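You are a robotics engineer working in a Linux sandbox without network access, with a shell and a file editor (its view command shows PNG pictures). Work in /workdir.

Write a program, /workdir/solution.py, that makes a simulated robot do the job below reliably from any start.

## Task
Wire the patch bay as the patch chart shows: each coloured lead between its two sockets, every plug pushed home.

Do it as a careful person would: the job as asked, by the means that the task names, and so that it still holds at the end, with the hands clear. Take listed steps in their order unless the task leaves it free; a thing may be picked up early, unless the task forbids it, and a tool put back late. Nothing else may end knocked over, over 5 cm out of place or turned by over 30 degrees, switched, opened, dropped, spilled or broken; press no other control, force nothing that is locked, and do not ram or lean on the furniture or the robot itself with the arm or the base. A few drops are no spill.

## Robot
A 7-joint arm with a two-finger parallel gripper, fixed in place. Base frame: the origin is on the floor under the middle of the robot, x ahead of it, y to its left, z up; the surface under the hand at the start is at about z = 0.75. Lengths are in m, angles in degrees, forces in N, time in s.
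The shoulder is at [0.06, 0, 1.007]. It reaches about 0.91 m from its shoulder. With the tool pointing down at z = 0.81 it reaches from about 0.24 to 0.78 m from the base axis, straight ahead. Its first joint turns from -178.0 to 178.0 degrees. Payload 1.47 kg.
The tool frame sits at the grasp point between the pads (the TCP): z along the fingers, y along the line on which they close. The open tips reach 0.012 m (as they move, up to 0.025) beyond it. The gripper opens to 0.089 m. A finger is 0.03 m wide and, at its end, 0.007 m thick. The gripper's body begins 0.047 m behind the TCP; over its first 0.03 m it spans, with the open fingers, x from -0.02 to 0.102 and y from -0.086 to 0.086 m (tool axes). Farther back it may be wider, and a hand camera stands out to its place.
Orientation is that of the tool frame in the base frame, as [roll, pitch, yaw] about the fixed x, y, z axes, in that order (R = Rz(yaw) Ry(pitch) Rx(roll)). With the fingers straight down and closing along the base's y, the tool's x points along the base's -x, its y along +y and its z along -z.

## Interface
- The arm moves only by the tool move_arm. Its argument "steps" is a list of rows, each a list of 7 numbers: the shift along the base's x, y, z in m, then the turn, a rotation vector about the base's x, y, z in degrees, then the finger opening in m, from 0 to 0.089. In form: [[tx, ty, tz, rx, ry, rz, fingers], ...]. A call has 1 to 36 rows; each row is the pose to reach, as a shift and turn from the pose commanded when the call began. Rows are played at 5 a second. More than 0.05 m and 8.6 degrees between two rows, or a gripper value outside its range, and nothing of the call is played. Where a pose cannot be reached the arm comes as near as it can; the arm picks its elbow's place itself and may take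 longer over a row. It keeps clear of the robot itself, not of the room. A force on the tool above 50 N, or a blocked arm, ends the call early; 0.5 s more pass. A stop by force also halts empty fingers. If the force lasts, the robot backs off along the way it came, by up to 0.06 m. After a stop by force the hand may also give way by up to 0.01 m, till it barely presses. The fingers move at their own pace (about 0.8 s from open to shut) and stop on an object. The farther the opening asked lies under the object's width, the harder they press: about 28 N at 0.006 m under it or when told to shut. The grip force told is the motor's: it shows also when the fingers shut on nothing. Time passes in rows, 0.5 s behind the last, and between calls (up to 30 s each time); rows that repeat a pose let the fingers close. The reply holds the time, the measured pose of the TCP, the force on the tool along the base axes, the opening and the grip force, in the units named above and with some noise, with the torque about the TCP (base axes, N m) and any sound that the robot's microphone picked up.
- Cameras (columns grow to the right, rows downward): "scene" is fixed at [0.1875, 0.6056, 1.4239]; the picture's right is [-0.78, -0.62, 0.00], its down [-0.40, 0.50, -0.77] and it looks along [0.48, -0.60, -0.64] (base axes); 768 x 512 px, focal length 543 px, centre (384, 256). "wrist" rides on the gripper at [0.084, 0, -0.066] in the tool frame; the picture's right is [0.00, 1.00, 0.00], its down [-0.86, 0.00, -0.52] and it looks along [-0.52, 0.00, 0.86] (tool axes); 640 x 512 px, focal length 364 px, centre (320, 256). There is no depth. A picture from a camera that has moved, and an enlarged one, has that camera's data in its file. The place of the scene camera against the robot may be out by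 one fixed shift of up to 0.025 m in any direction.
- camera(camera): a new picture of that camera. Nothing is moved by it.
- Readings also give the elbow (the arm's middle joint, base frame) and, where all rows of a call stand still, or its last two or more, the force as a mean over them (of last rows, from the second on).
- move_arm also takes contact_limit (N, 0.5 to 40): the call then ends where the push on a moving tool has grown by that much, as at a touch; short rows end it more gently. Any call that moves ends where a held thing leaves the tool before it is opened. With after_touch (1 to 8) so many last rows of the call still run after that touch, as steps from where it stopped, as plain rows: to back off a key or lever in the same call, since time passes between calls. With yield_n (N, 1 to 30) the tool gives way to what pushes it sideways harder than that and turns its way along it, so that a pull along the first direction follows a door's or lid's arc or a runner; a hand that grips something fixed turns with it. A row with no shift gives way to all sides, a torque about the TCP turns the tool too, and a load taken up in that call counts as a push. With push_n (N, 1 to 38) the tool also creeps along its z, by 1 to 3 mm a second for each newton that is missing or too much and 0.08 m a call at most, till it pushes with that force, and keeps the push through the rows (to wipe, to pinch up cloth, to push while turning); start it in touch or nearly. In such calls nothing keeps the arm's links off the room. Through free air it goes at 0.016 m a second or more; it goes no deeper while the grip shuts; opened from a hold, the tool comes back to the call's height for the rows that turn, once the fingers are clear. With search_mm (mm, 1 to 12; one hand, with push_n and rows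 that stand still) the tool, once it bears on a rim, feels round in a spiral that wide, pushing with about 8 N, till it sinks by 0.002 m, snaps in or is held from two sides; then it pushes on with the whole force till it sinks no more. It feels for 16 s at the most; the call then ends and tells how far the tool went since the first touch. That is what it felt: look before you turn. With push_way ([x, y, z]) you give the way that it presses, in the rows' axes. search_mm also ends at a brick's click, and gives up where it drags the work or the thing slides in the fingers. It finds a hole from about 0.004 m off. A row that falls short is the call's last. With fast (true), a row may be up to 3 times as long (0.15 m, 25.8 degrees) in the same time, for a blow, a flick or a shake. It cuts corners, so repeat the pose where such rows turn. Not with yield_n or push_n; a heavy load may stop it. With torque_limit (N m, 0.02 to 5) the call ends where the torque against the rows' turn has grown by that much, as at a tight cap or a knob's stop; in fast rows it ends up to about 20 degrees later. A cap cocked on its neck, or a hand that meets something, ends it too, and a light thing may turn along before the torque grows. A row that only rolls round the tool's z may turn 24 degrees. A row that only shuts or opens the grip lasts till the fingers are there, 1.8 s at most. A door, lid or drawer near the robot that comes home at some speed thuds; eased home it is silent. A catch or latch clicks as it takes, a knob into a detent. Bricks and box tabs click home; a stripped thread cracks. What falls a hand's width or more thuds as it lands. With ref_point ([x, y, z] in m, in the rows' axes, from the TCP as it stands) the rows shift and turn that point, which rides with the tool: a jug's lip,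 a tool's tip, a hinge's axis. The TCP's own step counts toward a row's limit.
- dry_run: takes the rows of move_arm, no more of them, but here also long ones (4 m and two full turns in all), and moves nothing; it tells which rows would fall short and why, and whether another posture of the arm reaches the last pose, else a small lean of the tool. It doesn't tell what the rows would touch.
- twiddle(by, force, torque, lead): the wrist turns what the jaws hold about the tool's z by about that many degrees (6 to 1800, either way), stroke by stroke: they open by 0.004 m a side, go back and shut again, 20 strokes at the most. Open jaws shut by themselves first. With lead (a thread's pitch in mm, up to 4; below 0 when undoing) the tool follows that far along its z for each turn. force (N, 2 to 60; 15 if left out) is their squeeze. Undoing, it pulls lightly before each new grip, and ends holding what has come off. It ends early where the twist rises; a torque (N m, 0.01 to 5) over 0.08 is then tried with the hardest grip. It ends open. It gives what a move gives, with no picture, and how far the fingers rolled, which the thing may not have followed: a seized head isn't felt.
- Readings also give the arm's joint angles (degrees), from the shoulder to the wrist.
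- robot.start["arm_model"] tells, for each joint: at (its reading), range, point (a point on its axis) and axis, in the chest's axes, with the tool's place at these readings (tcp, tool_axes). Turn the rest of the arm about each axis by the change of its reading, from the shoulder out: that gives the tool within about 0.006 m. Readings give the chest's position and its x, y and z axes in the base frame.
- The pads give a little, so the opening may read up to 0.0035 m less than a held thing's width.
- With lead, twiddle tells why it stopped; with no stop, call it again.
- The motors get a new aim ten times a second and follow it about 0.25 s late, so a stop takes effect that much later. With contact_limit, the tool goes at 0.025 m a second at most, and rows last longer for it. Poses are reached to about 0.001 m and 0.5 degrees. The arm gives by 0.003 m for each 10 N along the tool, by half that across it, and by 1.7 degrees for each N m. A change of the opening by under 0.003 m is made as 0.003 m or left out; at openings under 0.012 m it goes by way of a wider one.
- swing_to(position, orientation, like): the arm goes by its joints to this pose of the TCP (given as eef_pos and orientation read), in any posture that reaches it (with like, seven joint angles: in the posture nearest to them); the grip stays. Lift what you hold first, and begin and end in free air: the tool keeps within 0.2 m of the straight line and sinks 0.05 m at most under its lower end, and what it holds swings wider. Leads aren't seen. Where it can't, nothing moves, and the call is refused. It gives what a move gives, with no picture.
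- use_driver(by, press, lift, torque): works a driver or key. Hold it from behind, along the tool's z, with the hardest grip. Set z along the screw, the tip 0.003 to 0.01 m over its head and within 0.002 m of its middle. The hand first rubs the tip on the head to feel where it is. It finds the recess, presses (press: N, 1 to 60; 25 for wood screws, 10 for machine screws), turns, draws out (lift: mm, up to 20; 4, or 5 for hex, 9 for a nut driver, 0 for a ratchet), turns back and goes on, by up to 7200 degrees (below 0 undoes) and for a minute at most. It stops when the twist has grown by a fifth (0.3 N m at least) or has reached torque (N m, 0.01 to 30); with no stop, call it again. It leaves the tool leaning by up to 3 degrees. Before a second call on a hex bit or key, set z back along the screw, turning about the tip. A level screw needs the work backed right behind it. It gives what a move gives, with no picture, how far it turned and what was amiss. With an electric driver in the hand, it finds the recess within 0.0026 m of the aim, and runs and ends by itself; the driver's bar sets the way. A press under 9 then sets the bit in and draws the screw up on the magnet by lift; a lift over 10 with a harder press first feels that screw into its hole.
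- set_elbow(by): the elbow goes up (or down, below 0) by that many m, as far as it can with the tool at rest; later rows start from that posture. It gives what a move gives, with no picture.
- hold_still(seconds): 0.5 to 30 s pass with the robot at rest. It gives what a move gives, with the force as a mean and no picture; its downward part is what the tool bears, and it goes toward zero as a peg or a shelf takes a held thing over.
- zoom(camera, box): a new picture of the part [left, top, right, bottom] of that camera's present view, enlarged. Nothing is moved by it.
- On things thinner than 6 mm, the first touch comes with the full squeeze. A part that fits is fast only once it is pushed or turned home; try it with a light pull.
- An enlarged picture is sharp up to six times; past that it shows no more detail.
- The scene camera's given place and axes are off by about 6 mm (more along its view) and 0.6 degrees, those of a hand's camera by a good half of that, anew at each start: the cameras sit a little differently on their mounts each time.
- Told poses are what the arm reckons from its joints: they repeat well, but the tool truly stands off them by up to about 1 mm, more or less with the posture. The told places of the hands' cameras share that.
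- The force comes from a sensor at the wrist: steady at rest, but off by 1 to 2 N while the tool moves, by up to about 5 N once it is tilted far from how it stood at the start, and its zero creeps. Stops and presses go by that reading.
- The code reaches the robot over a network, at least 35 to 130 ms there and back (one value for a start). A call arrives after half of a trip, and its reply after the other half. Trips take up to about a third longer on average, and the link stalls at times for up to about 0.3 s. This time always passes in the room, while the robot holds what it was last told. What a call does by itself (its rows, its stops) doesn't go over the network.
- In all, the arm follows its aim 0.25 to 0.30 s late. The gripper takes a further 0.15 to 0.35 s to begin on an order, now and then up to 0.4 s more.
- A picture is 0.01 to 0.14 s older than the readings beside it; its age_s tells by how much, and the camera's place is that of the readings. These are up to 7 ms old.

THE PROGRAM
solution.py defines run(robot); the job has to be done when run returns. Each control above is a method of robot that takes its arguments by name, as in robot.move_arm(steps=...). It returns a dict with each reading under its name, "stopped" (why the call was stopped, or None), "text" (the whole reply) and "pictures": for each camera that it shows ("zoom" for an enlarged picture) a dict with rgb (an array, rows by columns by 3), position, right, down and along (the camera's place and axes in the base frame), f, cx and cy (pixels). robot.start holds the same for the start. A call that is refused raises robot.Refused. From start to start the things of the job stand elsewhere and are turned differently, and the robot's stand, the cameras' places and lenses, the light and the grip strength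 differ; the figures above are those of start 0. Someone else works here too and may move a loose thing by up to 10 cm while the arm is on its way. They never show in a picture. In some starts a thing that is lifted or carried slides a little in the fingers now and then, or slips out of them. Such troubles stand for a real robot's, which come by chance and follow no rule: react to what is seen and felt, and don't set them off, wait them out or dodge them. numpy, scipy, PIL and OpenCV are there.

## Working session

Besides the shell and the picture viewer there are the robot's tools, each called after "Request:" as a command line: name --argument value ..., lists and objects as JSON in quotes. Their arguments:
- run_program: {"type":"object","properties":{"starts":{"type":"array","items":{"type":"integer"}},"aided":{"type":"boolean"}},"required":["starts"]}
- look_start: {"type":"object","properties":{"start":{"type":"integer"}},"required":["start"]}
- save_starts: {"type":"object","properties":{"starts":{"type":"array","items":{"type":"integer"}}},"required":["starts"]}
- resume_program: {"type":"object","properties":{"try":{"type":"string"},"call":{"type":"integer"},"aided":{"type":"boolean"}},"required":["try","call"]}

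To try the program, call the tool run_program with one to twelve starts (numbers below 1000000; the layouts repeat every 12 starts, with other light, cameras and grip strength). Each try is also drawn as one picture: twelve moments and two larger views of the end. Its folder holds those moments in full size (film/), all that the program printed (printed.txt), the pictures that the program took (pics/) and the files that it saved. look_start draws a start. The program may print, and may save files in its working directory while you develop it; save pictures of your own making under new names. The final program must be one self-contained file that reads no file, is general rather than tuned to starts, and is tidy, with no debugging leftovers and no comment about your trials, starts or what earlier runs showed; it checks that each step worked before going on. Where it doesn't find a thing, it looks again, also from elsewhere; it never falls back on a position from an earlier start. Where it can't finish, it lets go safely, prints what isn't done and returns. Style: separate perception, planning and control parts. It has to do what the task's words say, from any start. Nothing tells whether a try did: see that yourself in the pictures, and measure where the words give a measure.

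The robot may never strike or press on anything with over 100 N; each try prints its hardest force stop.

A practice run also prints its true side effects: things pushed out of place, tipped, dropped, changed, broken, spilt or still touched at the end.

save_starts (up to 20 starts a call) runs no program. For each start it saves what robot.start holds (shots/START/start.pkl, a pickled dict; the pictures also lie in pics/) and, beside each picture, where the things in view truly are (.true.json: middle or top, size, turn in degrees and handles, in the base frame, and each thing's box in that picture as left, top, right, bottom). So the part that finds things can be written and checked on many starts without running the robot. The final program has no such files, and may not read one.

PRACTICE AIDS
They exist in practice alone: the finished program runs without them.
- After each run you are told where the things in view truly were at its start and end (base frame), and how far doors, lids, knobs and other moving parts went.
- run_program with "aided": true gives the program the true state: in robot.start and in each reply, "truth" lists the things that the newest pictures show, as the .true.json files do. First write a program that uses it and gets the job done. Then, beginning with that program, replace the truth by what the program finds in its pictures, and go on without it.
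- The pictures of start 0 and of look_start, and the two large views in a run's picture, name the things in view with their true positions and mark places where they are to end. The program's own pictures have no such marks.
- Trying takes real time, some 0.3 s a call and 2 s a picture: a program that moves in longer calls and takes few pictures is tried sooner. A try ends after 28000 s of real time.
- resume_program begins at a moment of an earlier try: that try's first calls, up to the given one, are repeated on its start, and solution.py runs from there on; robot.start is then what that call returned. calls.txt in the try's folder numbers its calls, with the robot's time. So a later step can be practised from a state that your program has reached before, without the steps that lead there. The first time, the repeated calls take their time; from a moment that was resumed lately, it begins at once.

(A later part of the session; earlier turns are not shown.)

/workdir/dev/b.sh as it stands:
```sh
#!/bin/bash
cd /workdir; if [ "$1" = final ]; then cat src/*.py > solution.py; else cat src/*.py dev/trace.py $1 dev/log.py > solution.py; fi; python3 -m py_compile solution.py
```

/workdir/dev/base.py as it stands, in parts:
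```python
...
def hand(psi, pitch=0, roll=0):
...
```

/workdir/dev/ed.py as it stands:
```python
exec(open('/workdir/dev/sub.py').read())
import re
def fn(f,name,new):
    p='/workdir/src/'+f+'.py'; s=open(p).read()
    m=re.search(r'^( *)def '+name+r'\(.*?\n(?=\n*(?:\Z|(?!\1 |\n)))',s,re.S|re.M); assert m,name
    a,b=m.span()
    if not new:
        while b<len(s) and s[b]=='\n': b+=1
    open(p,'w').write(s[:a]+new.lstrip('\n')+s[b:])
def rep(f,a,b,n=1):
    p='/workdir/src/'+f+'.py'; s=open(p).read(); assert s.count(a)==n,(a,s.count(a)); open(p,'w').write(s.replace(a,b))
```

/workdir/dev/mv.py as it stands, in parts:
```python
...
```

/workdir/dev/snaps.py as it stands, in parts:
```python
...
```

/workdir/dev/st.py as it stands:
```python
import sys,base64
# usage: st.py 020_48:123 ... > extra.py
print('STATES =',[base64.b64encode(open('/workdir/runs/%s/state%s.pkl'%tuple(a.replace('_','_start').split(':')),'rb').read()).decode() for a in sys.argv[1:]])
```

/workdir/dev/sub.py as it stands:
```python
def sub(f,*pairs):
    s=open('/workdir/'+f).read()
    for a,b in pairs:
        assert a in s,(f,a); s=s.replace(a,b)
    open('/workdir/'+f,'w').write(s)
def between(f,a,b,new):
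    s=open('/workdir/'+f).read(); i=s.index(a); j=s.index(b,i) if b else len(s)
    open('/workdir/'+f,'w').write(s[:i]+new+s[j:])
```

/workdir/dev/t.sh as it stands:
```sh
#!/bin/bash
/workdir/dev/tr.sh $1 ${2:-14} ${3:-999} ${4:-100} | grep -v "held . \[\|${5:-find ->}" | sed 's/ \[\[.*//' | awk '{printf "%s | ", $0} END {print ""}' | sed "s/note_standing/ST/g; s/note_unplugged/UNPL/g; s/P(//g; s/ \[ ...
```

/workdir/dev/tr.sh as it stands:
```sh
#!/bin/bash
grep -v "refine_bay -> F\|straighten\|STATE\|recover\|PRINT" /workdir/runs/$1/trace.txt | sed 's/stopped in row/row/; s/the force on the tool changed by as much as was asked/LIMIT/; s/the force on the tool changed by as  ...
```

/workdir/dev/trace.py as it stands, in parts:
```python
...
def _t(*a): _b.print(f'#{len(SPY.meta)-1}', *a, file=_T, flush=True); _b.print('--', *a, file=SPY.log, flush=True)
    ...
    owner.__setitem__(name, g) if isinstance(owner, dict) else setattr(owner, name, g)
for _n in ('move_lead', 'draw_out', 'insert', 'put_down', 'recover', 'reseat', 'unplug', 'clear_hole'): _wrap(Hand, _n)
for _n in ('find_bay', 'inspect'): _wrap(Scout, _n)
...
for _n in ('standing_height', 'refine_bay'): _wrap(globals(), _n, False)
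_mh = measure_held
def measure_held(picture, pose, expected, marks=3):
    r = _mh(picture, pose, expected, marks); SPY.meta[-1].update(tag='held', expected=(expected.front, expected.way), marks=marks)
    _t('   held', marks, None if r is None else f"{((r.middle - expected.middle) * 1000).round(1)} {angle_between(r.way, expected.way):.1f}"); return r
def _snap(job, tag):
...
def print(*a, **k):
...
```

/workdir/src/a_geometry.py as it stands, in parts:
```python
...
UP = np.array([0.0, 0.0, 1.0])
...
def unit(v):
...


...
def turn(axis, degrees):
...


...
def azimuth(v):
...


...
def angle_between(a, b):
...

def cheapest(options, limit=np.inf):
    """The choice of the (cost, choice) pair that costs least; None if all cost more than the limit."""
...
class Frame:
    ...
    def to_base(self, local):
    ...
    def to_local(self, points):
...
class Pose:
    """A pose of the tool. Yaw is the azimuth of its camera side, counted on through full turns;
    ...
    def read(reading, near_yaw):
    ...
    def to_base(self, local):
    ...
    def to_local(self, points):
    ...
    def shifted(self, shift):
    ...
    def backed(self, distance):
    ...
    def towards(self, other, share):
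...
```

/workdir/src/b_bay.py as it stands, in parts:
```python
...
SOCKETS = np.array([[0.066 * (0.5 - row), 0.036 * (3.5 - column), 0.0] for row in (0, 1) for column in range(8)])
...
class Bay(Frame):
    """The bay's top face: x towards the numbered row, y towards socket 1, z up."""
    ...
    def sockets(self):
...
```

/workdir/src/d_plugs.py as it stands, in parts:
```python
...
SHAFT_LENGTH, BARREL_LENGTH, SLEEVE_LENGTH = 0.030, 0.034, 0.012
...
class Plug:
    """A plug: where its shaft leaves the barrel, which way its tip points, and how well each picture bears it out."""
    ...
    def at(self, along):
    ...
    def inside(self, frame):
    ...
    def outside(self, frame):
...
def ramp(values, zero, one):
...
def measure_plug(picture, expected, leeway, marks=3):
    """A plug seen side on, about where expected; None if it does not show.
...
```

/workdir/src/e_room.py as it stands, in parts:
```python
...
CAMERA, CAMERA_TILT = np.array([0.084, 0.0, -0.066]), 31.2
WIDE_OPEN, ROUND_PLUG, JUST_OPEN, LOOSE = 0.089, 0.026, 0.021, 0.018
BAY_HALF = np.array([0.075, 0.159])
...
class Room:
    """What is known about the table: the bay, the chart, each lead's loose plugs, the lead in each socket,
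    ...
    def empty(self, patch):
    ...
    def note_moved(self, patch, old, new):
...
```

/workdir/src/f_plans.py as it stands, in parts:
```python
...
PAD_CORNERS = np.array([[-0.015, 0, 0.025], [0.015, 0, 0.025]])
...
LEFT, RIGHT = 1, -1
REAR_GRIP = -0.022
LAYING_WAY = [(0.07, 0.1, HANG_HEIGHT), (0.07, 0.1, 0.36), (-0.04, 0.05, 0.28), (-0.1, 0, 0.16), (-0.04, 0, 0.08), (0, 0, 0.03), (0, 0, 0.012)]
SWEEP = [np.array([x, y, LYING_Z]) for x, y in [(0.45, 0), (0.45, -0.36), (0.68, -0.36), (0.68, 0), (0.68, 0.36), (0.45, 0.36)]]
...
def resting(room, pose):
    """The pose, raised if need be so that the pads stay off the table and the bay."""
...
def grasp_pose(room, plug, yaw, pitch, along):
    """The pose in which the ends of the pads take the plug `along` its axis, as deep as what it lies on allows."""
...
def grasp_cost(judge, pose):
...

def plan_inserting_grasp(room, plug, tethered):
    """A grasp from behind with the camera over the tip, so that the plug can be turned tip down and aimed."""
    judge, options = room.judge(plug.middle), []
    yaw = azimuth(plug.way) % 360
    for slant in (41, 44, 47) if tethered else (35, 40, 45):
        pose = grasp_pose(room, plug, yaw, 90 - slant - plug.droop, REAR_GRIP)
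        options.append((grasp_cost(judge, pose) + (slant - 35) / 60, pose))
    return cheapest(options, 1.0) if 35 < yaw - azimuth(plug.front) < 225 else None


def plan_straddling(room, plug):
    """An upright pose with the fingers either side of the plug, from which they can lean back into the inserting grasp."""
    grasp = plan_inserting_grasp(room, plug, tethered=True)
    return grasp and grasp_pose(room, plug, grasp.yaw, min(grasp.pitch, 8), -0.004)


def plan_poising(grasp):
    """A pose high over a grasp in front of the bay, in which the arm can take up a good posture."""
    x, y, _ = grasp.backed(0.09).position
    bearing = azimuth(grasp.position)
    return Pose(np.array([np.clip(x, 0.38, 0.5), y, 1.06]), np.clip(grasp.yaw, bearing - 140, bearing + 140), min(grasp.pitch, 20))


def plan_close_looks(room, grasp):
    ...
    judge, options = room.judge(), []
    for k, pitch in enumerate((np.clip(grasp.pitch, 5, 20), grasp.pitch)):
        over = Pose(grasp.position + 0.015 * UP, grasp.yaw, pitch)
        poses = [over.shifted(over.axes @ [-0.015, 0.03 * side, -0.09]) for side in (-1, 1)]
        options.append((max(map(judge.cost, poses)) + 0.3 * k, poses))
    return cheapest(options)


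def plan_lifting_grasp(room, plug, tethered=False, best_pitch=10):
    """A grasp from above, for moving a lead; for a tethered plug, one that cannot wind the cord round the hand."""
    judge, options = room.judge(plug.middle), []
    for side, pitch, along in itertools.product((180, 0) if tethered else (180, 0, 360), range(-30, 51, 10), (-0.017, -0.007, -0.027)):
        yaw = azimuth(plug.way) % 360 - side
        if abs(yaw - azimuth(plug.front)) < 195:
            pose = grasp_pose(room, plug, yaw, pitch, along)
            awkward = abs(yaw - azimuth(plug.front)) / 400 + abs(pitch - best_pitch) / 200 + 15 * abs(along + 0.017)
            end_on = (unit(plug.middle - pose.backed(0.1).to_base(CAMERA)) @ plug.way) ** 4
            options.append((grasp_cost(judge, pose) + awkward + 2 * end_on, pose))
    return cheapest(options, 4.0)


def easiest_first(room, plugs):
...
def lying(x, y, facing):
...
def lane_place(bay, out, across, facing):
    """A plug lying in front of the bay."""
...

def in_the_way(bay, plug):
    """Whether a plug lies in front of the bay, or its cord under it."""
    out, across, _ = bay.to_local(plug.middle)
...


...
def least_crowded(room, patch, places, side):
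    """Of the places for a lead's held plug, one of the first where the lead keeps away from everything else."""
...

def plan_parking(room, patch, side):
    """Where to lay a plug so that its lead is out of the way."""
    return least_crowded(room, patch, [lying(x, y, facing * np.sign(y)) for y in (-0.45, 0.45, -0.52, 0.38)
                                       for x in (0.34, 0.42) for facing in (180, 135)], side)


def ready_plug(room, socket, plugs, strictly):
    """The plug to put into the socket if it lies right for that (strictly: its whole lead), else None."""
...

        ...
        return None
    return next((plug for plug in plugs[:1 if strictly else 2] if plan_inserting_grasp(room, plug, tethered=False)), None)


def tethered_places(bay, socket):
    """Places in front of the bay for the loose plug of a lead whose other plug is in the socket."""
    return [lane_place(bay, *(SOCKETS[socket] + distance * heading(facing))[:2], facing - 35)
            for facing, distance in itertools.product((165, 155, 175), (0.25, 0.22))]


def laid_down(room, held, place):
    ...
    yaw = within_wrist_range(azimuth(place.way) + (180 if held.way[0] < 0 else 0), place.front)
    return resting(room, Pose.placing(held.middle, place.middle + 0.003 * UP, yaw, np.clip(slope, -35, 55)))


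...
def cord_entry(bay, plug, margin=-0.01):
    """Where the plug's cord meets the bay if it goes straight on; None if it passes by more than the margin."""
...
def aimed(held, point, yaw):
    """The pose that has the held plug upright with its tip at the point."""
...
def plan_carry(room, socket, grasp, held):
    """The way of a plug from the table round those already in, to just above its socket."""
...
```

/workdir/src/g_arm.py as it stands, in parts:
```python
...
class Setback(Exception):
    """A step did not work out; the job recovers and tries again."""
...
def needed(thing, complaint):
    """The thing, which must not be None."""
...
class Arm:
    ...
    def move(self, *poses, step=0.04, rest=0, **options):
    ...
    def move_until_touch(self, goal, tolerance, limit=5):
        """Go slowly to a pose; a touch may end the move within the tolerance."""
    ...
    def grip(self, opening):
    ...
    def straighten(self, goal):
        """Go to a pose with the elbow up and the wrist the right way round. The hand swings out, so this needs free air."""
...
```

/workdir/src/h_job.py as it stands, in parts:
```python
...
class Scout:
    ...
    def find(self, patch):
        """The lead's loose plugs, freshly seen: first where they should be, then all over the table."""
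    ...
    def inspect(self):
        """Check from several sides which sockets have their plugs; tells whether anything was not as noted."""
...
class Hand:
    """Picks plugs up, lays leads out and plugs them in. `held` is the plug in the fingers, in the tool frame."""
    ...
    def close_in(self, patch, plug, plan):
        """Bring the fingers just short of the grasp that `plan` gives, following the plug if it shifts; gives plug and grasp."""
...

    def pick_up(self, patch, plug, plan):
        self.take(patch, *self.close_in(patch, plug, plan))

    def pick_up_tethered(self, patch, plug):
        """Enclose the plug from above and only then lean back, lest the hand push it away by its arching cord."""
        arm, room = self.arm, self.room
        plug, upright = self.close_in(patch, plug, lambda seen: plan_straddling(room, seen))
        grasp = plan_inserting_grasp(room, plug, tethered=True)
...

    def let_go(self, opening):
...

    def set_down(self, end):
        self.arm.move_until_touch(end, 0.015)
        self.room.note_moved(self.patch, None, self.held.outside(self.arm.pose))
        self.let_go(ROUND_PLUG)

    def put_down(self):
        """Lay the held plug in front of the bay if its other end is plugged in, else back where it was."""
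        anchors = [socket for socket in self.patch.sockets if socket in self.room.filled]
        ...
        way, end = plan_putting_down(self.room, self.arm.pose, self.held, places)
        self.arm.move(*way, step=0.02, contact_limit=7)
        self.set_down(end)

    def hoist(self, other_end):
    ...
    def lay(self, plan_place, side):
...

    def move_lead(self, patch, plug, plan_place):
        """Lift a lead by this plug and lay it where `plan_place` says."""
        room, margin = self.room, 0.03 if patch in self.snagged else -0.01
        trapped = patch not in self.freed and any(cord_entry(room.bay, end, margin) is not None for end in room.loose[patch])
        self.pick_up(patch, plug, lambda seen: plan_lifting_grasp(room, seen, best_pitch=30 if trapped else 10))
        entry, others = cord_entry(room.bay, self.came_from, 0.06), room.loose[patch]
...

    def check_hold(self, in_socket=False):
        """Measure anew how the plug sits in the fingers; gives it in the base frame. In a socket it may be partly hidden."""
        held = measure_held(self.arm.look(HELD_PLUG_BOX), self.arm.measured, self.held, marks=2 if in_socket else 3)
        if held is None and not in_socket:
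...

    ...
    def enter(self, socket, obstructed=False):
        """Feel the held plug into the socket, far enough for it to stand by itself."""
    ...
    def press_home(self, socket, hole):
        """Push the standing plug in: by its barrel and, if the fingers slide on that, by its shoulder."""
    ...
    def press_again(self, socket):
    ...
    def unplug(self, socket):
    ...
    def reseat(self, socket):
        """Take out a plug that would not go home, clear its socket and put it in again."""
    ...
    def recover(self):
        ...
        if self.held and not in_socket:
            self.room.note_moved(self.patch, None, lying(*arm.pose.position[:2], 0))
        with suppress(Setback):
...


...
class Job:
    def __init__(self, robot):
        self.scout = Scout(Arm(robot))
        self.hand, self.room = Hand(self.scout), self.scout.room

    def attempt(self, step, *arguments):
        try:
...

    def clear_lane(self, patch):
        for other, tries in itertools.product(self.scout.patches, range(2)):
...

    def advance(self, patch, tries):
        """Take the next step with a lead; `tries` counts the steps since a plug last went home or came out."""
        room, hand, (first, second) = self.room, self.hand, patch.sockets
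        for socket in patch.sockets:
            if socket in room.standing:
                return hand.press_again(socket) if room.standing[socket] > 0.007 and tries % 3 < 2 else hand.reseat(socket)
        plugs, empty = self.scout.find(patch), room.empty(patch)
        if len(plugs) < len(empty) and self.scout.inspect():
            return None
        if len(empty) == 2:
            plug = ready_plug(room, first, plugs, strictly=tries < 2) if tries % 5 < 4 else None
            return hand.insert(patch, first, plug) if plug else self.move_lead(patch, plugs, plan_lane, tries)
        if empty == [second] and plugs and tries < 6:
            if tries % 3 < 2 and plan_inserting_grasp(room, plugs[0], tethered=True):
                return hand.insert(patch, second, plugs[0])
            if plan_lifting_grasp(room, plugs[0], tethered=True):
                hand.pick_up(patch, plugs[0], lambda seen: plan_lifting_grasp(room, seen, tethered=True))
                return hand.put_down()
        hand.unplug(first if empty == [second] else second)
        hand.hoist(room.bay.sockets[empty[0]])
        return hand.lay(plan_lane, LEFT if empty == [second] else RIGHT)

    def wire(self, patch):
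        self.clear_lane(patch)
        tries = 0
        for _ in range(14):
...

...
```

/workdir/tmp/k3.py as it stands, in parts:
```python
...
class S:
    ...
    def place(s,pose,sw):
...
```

View /workdir/tmp/v.png

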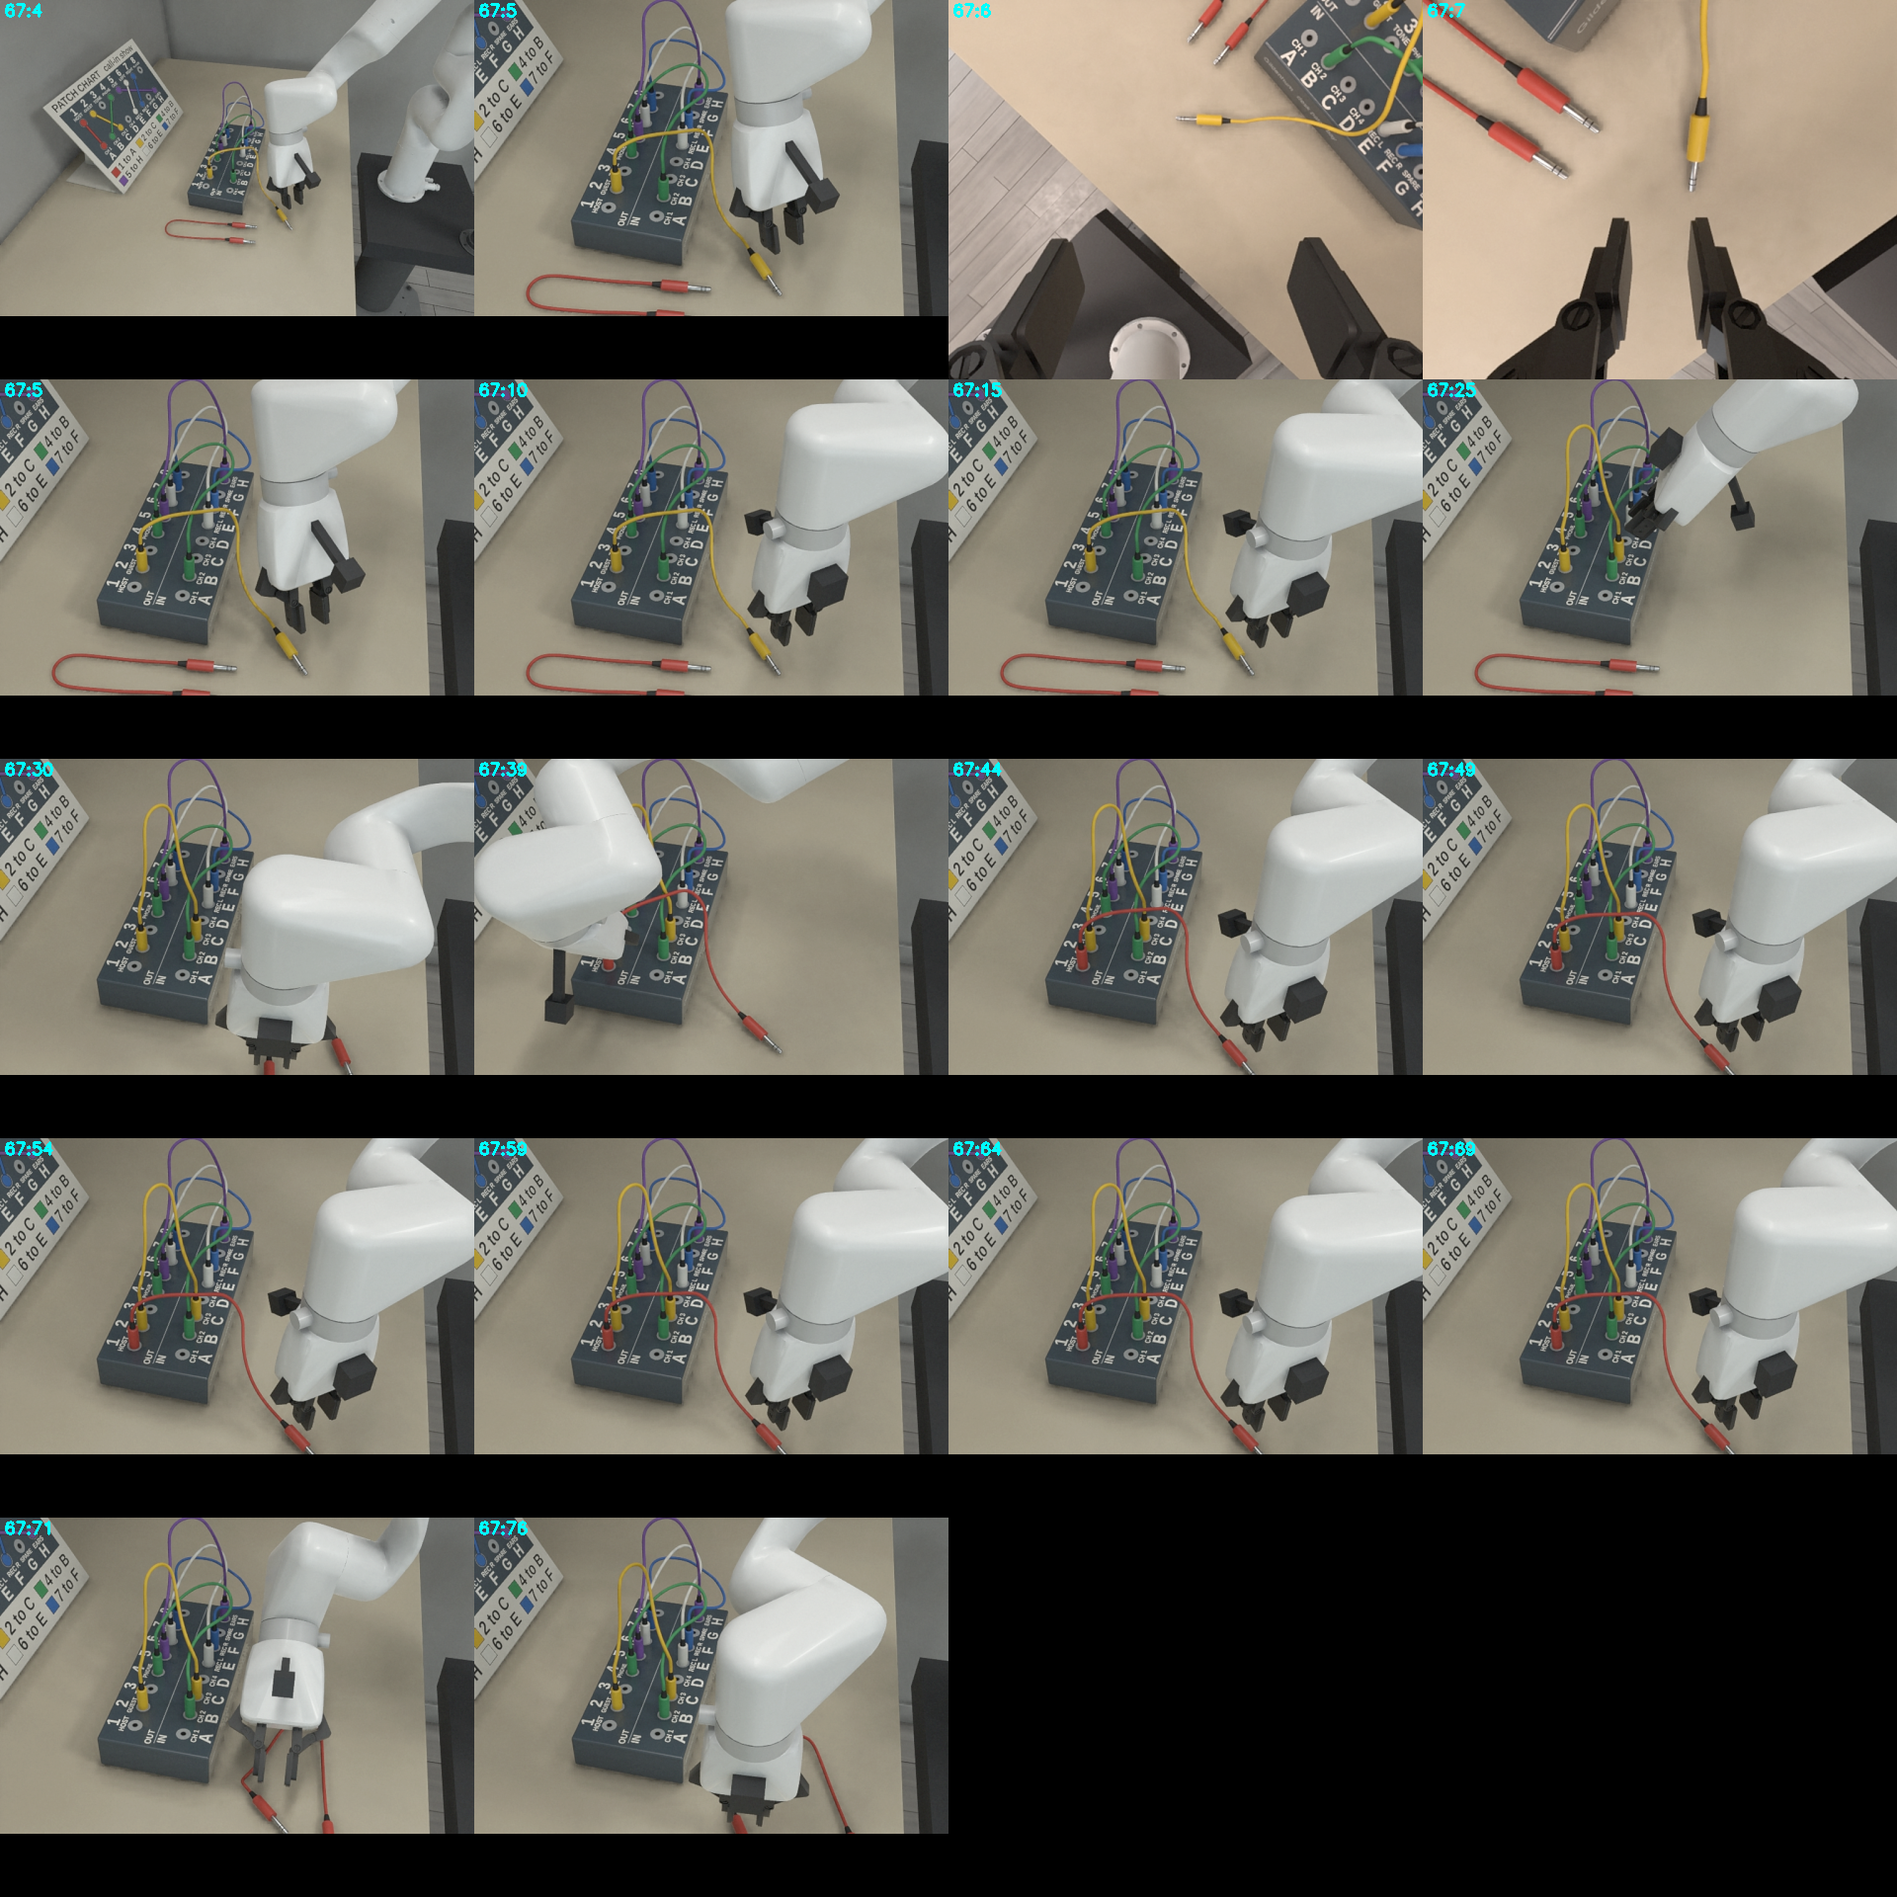

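```bash
cd /workdir && cat > tmp/e.py <<'EOF'
exec(open('/workdir/dev/ed.py').read())
fn('f_plans','plan_straddling','')
fn('f_plans','plan_inserting_grasp','''
def plan_inserting_grasp(room, plug):
    """A grasp from behind with the camera over the tip, so that the plug can be turned tip down and aimed."""
    judge, options = room.judge(plug.middle), []
    for slant in (37, 41, 45):
        pose = grasp_pose(room, plug, azimuth(plug.way) % 360, 90 - slant - plug.droop, -0.022)
        options.append((grasp_cost(judge, pose) + (slant - 37) / 30, pose))
    return cheapest(options, 1.1)


def plan_leaning_back(room, now, grasp):
    """The way from one grasp on a lying plug to another, with the pads just off the table."""
    return [resting(room, now.towards(grasp, share)).shifted(0.001 * UP) for share in (0.25, 0.5, 0.75, 1)]
''')
fn('f_plans','plan_poising','''
def plan_poising(plug):
    """A pose high over a plug in front of the bay, in which the arm can take up a good posture for inserting it."""
    x, y, _ = plug.at(-0.08)
    return Pose(np.array([np.clip(x, 0.38, 0.5), y, 1.06]), 100.0, 20.0)
''')
fn('f_plans','plan_lifting_grasp','''
def plan_lifting_grasp(room, plug, tethered=False, best_pitch=10):
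    """A grasp from above. For a tethered plug: if possible with the camera over the tip, and never wound the other way."""
    judge, options = room.judge(plug.middle), []
    for side, pitch, along in itertools.product((180, 0) if tethered else (180, 0, 360), range(-30, 51, 10), (-0.017, -0.007, -0.027)):
        yaw = azimuth(plug.way) % 360 - side
        if abs(yaw - azimuth(plug.front)) < 195:
            pose = grasp_pose(room, plug, yaw, pitch, along)
            awkward = abs(yaw - azimuth(plug.front)) / 400 + abs(pitch - best_pitch) / 200 + 15 * abs(along + 0.017)
            end_on = (unit(plug.middle - pose.backed(0.1).to_base(CAMERA)) @ plug.way) ** 4
            options.append((grasp_cost(judge, pose) + awkward + 2 * end_on + (tethered and side > 0), pose))
    return cheapest(options, 4.0 + tethered)
''')
rep('f_plans','REAR_GRIP = -0.022\n','')
rep('f_plans','plan_inserting_grasp(room, plug, tethered=False)','plan_inserting_grasp(room, plug)')
fn('f_plans','tethered_places','''
def tethered_places(bay, socket):
    """Places in front of the bay for the loose plug of a lead whose other plug is in the socket."""
    return [lane_place(bay, out, SOCKETS[socket, 1] + across, 103) for out in (-0.18, -0.2) for across in (0.03, 0.06, 0)]
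''')
rep('f_plans','place.middle + 0.003 * UP','place.middle + 0.002 * UP')
fn('d_plugs','measure_held','''
def measure_held(picture, pose, expected, marks=3, doubt=1):
    """The plug between the fingers in the tool frame, or None; it can only have shifted in the plane of the pads."""
    plug = measure_plug(picture, expected.outside(pose), doubt * np.array([0.003, 0.0015, 0.02]), marks)
    return plug and plug.inside(pose)
''')
fn('h_job','pick_up_tethered','''
    def regrip(self):
        """Change to the inserting grasp while the plug rests on the table; the loosened fingers keep it from springing away."""
        arm, plug = self.arm, self.held.outside(self.arm.measured)
        for _ in range(4):
            grasp = needed(plan_inserting_grasp(self.room, plug), "no room to change the grasp")
            arm.grip(LOOSE)
            arm.move(*plan_leaning_back(self.room, arm.pose, grasp), step=0.003, contact_limit=7)
            self.shut_on(plug, grasp)
            plug = self.check_hold(doubt=5)
            if fit_to_insert(self.held):
                return
        raise Setback("the plug does not come to lie right in the fingers")
''')
fn('h_job','take','''
    def shut_on(self, plug, grasp):
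        arm = self.arm
        arm.move_until_touch(grasp, 0.007)
        arm.grip(0)
        if not arm.holds_barrel:
            raise Setback("the fingers missed the barrel")
        held = plug.inside(arm.measured)
        self.held = Plug(held.front * [1, 0, 1], unit(held.way * [1, 0, 1]))
''')
fn('h_job','pick_up','''
    def pick_up(self, patch, plug, plan):
        plug, grasp = self.close_in(patch, plug, plan)
        self.shut_on(plug, grasp)
        self.room.note_moved(patch, plug, None)
        self.patch, self.came_from = patch, plug
''')
rep('f_plans','def plan_leaning_back(','''def fit_to_insert(held):
    """Whether the pads hold enough of the barrel, at a slant that leaves the hand room over the bay."""
    barrel = held.at(np.linspace(-BARREL_LENGTH, 0, 35))
    covered = np.all(np.abs(barrel[:, ::2]) <= PAD_CORNERS[1, ::2], axis=1)
    return 28 < angle_between(held.way, UP) < 48 and covered.sum() >= 9 and ((PAD_CORNERS - held.front) @ held.way).max() < 0.004


def plan_leaning_back(''')
fn('h_job','set_down','''
    def leave(self):
        self.room.note_moved(self.patch, None, self.held.outside(self.arm.pose))
        self.let_go(ROUND_PLUG)
''')
rep('h_job','''"""Lay the held plug in front of the bay if''','''"""Rest the held plug in front of the bay if''')
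rep('h_job','''step=0.02, contact_limit=7)
        self.set_down(end)''','''step=0.02, contact_limit=7)
        self.arm.move_until_touch(end, 0.015)''')
rep('h_job','''        self.set_down(end)''','''        self.arm.move_until_touch(end, 0.015)
        self.leave()''')
rep('h_job','def check_hold(self, in_socket=False):','def check_hold(self, in_socket=False, doubt=1):')
rep('h_job','self.held, marks=2 if in_socket else 3)','self.held, 2 if in_socket else 3, doubt)')
fn('h_job','insert','''
    def insert(self, socket):
        arm, room = self.arm, self.room
        arm.move(*plan_carry(room, socket, arm.pose, self.held), step=0.02, rest=1, contact_limit=7)
        hole = self.enter(socket)
        room.loose[self.patch] = tethered_places(room.bay, socket)[:len(room.empty(self.patch))]
        self.press_home(socket, hole)

    def insert_first(self, patch, plug):
        self.arm.straighten(plan_poising(plug))
        self.pick_up(patch, plug, lambda seen: plan_inserting_grasp(self.room, seen))
        self.insert(patch.sockets[0])

    def insert_second(self, patch, plug):
        """A plug that can only be taken the wrong way round is merely laid better."""
        self.arm.straighten(plan_poising(plug))
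        self.pick_up(patch, plug, lambda seen: plan_lifting_grasp(self.room, seen, tethered=True, best_pitch=0))
        self.put_down()
        if self.held.way[0] < 0:
            return self.leave()
        self.regrip()
        return self.insert(patch.sockets[1])
''')
rep('h_job','hand.insert(patch, first, plug) if','hand.insert_first(patch, plug) if')
rep('h_job','''        if empty == [second] and plugs and tries < 6:
            if tries % 3 < 2 and plan_inserting_grasp(room, plugs[0], tethered=True):
                return hand.insert(patch, second, plugs[0])
            if plan_lifting_grasp(room, plugs[0], tethered=True):
                hand.pick_up(patch, plugs[0], lambda seen: plan_lifting_grasp(room, seen, tethered=True))
                return hand.put_down()
''','''        if empty == [second] and plugs and tries < 5 and plan_lifting_grasp(room, plugs[0], tethered=True):
            return hand.insert_second(patch, plugs[0])
''')
rep('h_job','''            self.room.note_moved(self.patch, None, lying(*arm.pose.position[:2], 0))''','''            self.room.note_moved(self.patch, None, lying(*arm.pose.to_base(self.held.middle)[:2], arm.pose.yaw))''')
rep('e_room','0.021, 0.018','0.021, 0.019')
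s=open('/workdir/dev/trace.py').read()
s=s.replace("'insert', 'put_down'","'insert_first', 'insert_second'").replace("marks=3):\n    r = _mh(picture, pose, expected, marks);","marks=3, doubt=1):\n    r = _mh(picture, pose, expected, marks, doubt);").replace("marks=marks)","marks=marks, doubt=doubt)").replace("_t('   held', marks,","_t('   held' if doubt == 1 else 'REGRIP', marks,").replace("{angle_between(r.way, expected.way):.1f}\")","{angle_between(r.way, expected.way):.1f} s{angle_between(r.way, UP):.0f}\")")
open('/workdir/dev/trace.py','w').write(s)
EOF
python3 tmp/e.py; cat > tmp/q.py <<'EOF'
exec(open('/workdir/dev/lib.py').read())
room=Room(); room.bay=Bay(np.array([0.6,-0.05,0.805]),turn(UP,0))
class Pt:
    def __init__(s,k): s.sockets=k
P=[Pt(k) for k in [(6,13),(5,12),(4,15),(3,9),(1,10),(0,8)]]; room.loose={p:[] for p in P}
for p in P:
    room.filled[p.sockets[0]]=p
    pl=tethered_places(room.bay,p.sockets[0])[0]
    for dr in (-14,0,25):
        w=pl.way*np.cos(np.radians(dr))-UP*np.sin(np.radians(dr)); q=Plug(pl.front+UP*(0.009 if dr else 0),w)
        g=plan_inserting_grasp(room,q)
        if g is None: print(p.sockets,dr,None); continue
        h=q.inside(g); b=h.at(np.linspace(-BARREL_LENGTH,0,35))
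        print(p.sockets,dr,round(g.pitch),round(grasp_cost(room.judge(),g),2),fit_to_insert(h),np.all(np.abs(b[:,::2])<=PAD_CORNERS[1,::2],axis=1).sum(),((PAD_CORNERS-h.front)@h.way).max().round(4),end=' | ')
    print()
    room.filled[p.sockets[1]]=p
EOF
python3 tmp/q.py; (python3 dev/st.py 025_67:480 025_63:145 025_68:249; echo "MOST_SETBACKS=2; MOST_TIME=1800
_r0=run
def run(robot):
    global MOST_TIME
    MOST_TIME=robot.start['time_s']+400; _r0(robot)") > dev/x2.py; dev/b.sh dev/x2.py
```

```text
(6, 13) -14 67 0.0 True 19 -0.0014 | (6, 13) 0 53 0.0 True 13 -0.0024 | (6, 13) 25 28 0.0 True 19 -0.0014 | 
(5, 12) -14 67 0.0 True 19 -0.0014 | (5, 12) 0 53 0.0 True 13 -0.0024 | (5, 12) 25 28 0.0 True 19 -0.0014 | 
(4, 15) -14 67 0.0 True 19 -0.0014 | (4, 15) 0 53 0.0 True 13 -0.0024 | (4, 15) 25 28 0.0 True 19 -0.0014 | 
(3, 9) -14 67 0.0 True 19 -0.0014 | (3, 9) 0 53 0.0 True 13 -0.0024 | (3, 9) 25 28 0.0 True 19 -0.0014 | 
(1, 10) -14 67 0.03 True 19 -0.0014 | (1, 10) 0 53 0.0 True 13 -0.0024 | (1, 10) 25 28 0.0 True 19 -0.0014 | 
(0, 8) -14 67 0.19 True 19 -0.0014 | (0, 8) 0 53 0.12 True 13 -0.0024 | (0, 8) 25 28 0.0 True 19 -0.0014 | 
```

```bash
cd /workdir && sed -i 's/covered.sum() >= 9 and ((PAD_CORNERS - held.front) @ held.way).max() < 0.004/covered.sum() >= 8 and ((PAD_CORNERS - held.front) @ held.way).max() < 0.006/' src/f_plans.py && dev/b.sh dev/x2.py
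```

```text
(no output)
```

Request:
resume_program --try "025_start67" --call 480 --aided true

```text
start 67: the program ran to its end; ended at 1515 s after 151 calls; force stops 0; side effects: none; picture: runs/027_start67/film.png
truly, at the start (base frame, m): green patch lead middle [0.524, 0.421, 0.753]; green plug middle [0.408, 0.4, 0.757], turned -77.0 degrees; green plug middle [0.418, 0.356, 0.757], turned -77.0 degrees; white patch lead middle [0.69, 0.379, 0.753]; white plug middle [0.57, 0.404, 0.757], turned -91.0 degrees; white plug middle [0.569, 0.358, 0.757], turned -91.0 degrees; red patch lead middle [0.592, 0.278, 0.753]; red plug middle [0.47, 0.29, 0.757], turned -85.0 degrees; red plug middle [0.474, 0.244, 0.757], turned -85.0 degrees; blue patch lead middle [0.749, -0.177, 0.753]; blue plug middle [0.649, -0.155, 0.757], turned -94.0 degrees; blue plug middle [0.646, -0.201, 0.757], turned -94.0 degrees; yellow patch lead middle [0.601, -0.242, 0.753]; yellow plug middle [0.479, -0.242, 0.757], turned -78.0 degrees; yellow plug middle [0.488, -0.287, 0.757], turned -78.0 degrees; purple patch lead middle [0.703, -0.385, 0.753]
truly, at the end (base frame, m): green patch lead middle [0.533, 0.052, 0.892]; green plug middle [0.584, 0.065, 0.813], turned -177.0 degrees; green plug middle [0.52, 0.139, 0.813], turned -131.0 degrees; white patch lead middle [0.542, -0.046, 0.886]; white plug middle [0.582, -0.007, 0.813], turned -171.0 degrees; white plug middle [0.517, 0.031, 0.813], turned -115.0 degrees; red patch lead middle [0.552, 0.141, 0.923]; red plug middle [0.587, 0.173, 0.813], turned -171.0 degrees; red plug middle [0.521, 0.175, 0.813], turned -167.0 degrees; blue patch lead middle [0.534, -0.077, 0.867]; blue plug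 middle [0.581, -0.043, 0.813], turned -177.0 degrees; blue plug middle [0.516, -0.005, 0.813], turned -172.0 degrees; yellow patch lead middle [0.558, 0.075, 0.874]; yellow plug middle [0.586, 0.137, 0.813], turned -175.0 degrees; yellow plug middle [0.519, 0.103, 0.813], turned -7.0 degrees; purple patch lead middle [0.555, -0.039, 0.925]
All leads are wired.
12 home 0 setbacks
```

Request:
resume_program --try "025_start63" --call 145 --aided true

```text
start 63: the program ran to its end; ended at 652 s after 108 calls; force stops 0; side effects: none; picture: runs/028_start63/film.png
truly, at the start (base frame, m): green patch lead middle [0.539, 0.253, 0.756]; green plug middle [0.452, 0.337, 0.757], turned -123.0 degrees; green plug middle [0.424, 0.297, 0.757], turned -122.0 degrees; white patch lead middle [0.514, 0.224, 0.755]; white plug middle [0.398, 0.183, 0.757], turned -58.0 degrees; white plug middle [0.422, 0.144, 0.757], turned -61.0 degrees; red patch lead middle [0.707, 0.158, 0.753]; red plug middle [0.589, 0.189, 0.757], turned -94.0 degrees; red plug middle [0.586, 0.144, 0.757], turned -94.0 degrees; blue patch lead middle [0.535, -0.198, 0.753]; blue plug middle [0.426, -0.143, 0.757], turned -106.0 degrees; blue plug middle [0.414, -0.188, 0.757], turned -106.0 degrees; yellow patch lead middle [0.743, -0.328, 0.753]; yellow plug middle [0.622, -0.337, 0.757], turned -75.0 degrees; yellow plug middle [0.634, -0.382, 0.757], turned -75.0 degrees; purple patch lead middle [0.633, -0.527, 0.753]
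truly, at the end (base frame, m): green patch lead middle [0.467, -0.375, 0.759]; green plug middle [0.356, -0.322, 0.757], turned -112.0 degrees; green plug middle [0.512, -0.259, 0.757], turned 157.0 degrees; white patch lead middle [0.442, -0.399, 0.758]; white plug middle [0.333, -0.453, 0.758], turned -43.0 degrees; white plug middle [0.391, -0.518, 0.757], turned -34.0 degrees; red patch lead middle [0.707, 0.158, 0.753]; red plug middle [0.589, 0.189, 0.757], turned -94.0 degrees; red plug middle [0.586, 0.144, 0.757], turned -94.0 degrees; blue patch lead middle [0.505, -0.128, 0.816]; blue plug middle [0.499, -0.096, 0.757], turned -15.0 degrees; blue plug middle [0.606, -0.149, 0.813], turned 125.0 degrees; yellow patch lead middle [0.743, -0.328, 0.753]; yellow plug middle [0.622, -0.337, 0.757], turned -75.0 degrees; yellow plug middle [0.634, -0.382, 0.757], turned -75.0 degrees; purple patch lead middle [0.633, -0.527, 0.753]
cut short
1 home 2 setbacks
```

```bash
cd /workdir; dev/t.sh 027_start67 0 999 170; dev/t.sh 028_start63 0 999 170
```

```text
#0 insert_second yellow [0.393 0.196 0.759] az127 dr-3 | #4 REGRIP 3 [-2.7 -0. -5.2] 9.5 s28 | #5 REGRIP 3 [-7.6 0.1 -3.9] 0.2 s37 | #8 ST 10 yellow 0.010 | #9 HEIGHT 10 0.1 0.813 | #12 move_lead red [0.461 0.289 0.758] az-175 dr-2 | #17 insert_first red [0.388 0.287 0.757] az98 dr9 | #23 ST 0 red 0.011 | #24 HEIGHT 0 0.2 0.813 | #26 insert_second red [0.394 0.194 0.759] az139 dr-2 | #30 REGRIP 3 [-0.2 0. -0.2] 7.9 s29 | #33 ST 8 red 0.012 | #34 HEIGHT 8 0.7 0.813 | #35 inspect | #35 find_bay | #42 sh 0.000 | #42 sh 0.000 | #42 sh 0.000 | #42 sh 0.000 | #42 sh 0.000 | #42 sh 0.000 | #42 sh 0.000 | #42 sh 0.000 | #42 sh 0.000 | #42 sh 0.000 | #42 sh 0.000 | #42 sh 0.000 | #42 inspect -> False | #42 END 12 home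 0 setbacks 1515.4 | 
#0 move_lead white [0.391 0.178 0.764] az-148 dr-12 | #6 insert_second blue [0.442 -0.106 0.756] az77 dr-0 | #9 SETBACK no room to grasp the plug [insert_second, pick_up, close_in, needed] | #10 find_bay | #12 unplug 6 | #12 UNPL 6 | #14 insert_first blue [0.427 0.001 0.756] az97 dr-1 | #20 ST 6 blue 0.011 | #21 HEIGHT 6 -0.0 0.813 | #23 insert_second blue [0.452 -0.061 0.756] az90 dr-0 | #26 SETBACK no room to grasp the plug [insert_second, pick_up, close_in, needed] | #27 END 1 home 2 setbacks 651.5 | 
```

```bash
cd /workdir && python3 dev/mv.py 028_start63 6 9 | cut -c1-130; python3 dev/snaps.py 4 400 028_63:1,4,6,7,8,9,25,26 027_67:4,5,30,38 && echo ok
```

```text
--    refine_bay -> F([ 0.5895 -0.0548  0.8051] -10.3)
--    find -> [P([ 0.4427 -0.1062  0.7563] az77 dr-0 [0.97])]
-- insert_second blue P([ 0.4427 -0.1062  0.7563] az77 dr-0 [0.97])
-- straighten H([ 0.424 -0.184  1.06 ] 100 20)
c29 6 swing_to {position: [0.424 -0.184 1.06] like:  orientation: [-180.0 -20.0 100.0]} [0.4243 -0.1839 1.0602] [-180.0 -20.0 100.
c30 6 {3} [0.4245 -0.184 1.0597] [-179.9 -20.0 100.0] [-0.5 -0.4 -0.3] 0.0256  [mf: [-0.43 -0.27 -0.41]]
c31 6 {7} [0.4012 -0.1494 0.8784] [179.8 -10.1 76.7] [-0.2 -0.1 -0.1] 0.0256  [mf: [0.08 -0.46 -0.45]]
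c33 7 {4} [0.46 -0.1627 0.8783] [179.8 -10.1 76.7] [-0.3 -0.1 -0.1] 0.0256  [mf: [0.12 -0.24 -0.45]]
c35 8 {4} [0.4356 -0.1334 0.8126] [179.8 -10.1 76.7] [-0.5 -0.2 0.0] 0.0256  [mf: [0.15 -0.44 -0.26]]
-- SETBACK no room to grasp the plug [insert_second pick_up close_in needed]
ok
```

View /workdir/tmp/v.png

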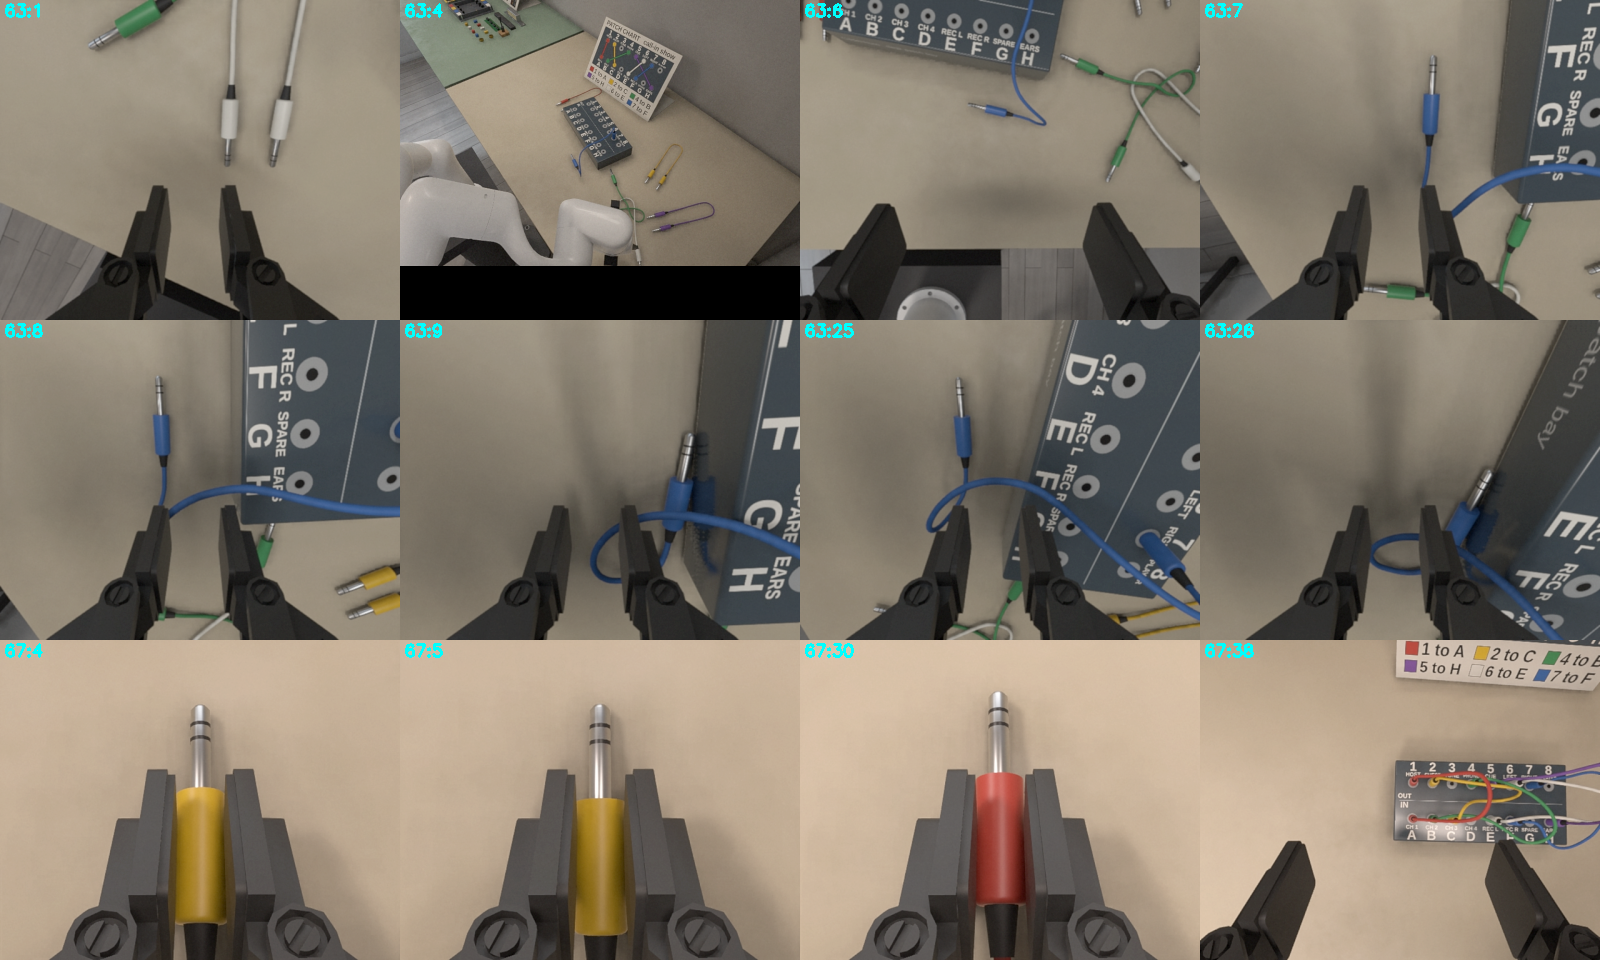

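```bash
cd /workdir && cat > tmp/e.py <<'EOF'
exec(open('/workdir/dev/ed.py').read())
rep('f_plans','np.clip(grasp.pitch, 5, 20)','np.clip(grasp.pitch, -10, 20)')
rep('f_plans','[-0.015, 0.03 * side, -0.09]','[-0.005, 0.03 * side, -0.09]')
rep('f_plans','(unit(plug.middle - pose.backed(0.1).to_base(CAMERA)) @ plug.way) ** 4','ramp(abs(unit(plug.middle - pose.backed(0.05).to_base(CAMERA)) @ plug.way), 0.78, 1)')
rep('f_plans','return 28 < angle','return 25 < angle')
rep('h_job','best_pitch=0','best_pitch=-20')
fn('f_plans','in_the_way','''
def in_the_way(bay, socket, plug):
    """Whether a plug lies where the lead for this socket is to be laid out."""
    out, across, _ = bay.to_local(plug.middle) - SOCKETS[socket] * [0, 1, 0]
    return -0.31 < out < -BAY_HALF[0] and -0.15 < across < 0.19
''')
fn('f_plans','plan_parking','''
def plan_parking(room, patch, side):
    """Where to lay a plug so that its lead is out of the way."""
    places = [lying(x, y, facing * np.sign(y)) for y in (-0.38, 0.38, -0.45, 0.45, -0.52) for x in (0.35, 0.42) for facing in (180, 135)]
    return least_crowded(room, patch, [place for place in places if abs(room.bay.to_local(place.middle)[1]) > 0.35], side)
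''')
rep('h_job','''        room, margin = self.room, 0.03 if patch in self.snagged else -0.01
        trapped = patch not in self.freed and any(cord_entry(room.bay, end, margin) is not None for end in room.loose[patch])
''','''        room, trapped = self.room, self.is_trapped(patch)
''')
rep('h_job','''    def move_lead(self, patch, plug, plan_place):''','''    def is_trapped(self, patch):
        """Whether the lead's cord seems to run under the bay."""
        margin = 0.03 if patch in self.snagged else -0.01
        return patch not in self.freed and any(cord_entry(self.room.bay, plug, margin) is not None for plug in self.room.loose[patch])

    def move_lead(self, patch, plug, plan_place):''')
fn('h_job','park','''
    def hinders(self, other, patch):
        """Whether another lead has to be moved before this one is wired."""
        if other is patch or len(self.room.empty(other)) < 2 or self.parkings.count(other) >= 4:
            return False
        return self.hand.is_trapped(other) or any(in_the_way(self.room.bay, patch.sockets[0], plug) for plug in self.room.loose[other])
''')
fn('h_job','clear_lane','''
    def park(self, other, patch):
        plugs = self.scout.find(other)
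        if self.hinders(other, patch):
            self.parkings.append(other)
            self.move_lead(other, plugs, plan_parking, self.parkings.count(other) - 1)
''')
fn('h_job','advance','''
    def advance(self, patch, tries):
        """Take the next step with a lead; `tries` counts the steps since a plug last went home or came out."""
        room, hand, (first, second) = self.room, self.hand, patch.sockets
        for socket in patch.sockets:
            if socket in room.standing:
                return hand.press_again(socket) if room.standing[socket] > 0.007 and tries % 3 < 2 else hand.reseat(socket)
        plugs, empty = self.scout.find(patch), room.empty(patch)
        for other in 2 * self.scout.patches:
            if self.hinders(other, patch):
                self.attempt(self.park, other, patch)
                plugs = self.scout.find(patch)
        if len(plugs) < len(empty) and self.scout.inspect():
            return None
        if len(empty) == 2:
            plug = ready_plug(room, first, plugs, strictly=tries < 2) if tries % 5 < 4 else None
            return hand.insert_first(patch, plug) if plug else self.move_lead(patch, plugs, plan_lane, tries)
        if empty == [second] and plugs and tries < 5 and plan_lifting_grasp(room, plugs[0], tethered=True):
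            return hand.insert_second(patch, plugs[0])
        hand.unplug(first if empty == [second] else second)
        hand.hoist(room.bay.sockets[empty[0]])
        return hand.lay(plan_lane, LEFT if empty == [second] else RIGHT)
''')
rep('h_job','        self.clear_lane(patch)\n','')
rep('h_job','Hand(self.scout), self.scout.room\n','Hand(self.scout), self.scout.room\n        self.parkings = []\n')
EOF
python3 tmp/e.py; dev/b.sh dev/x2.py
```

```text
(no output)
```

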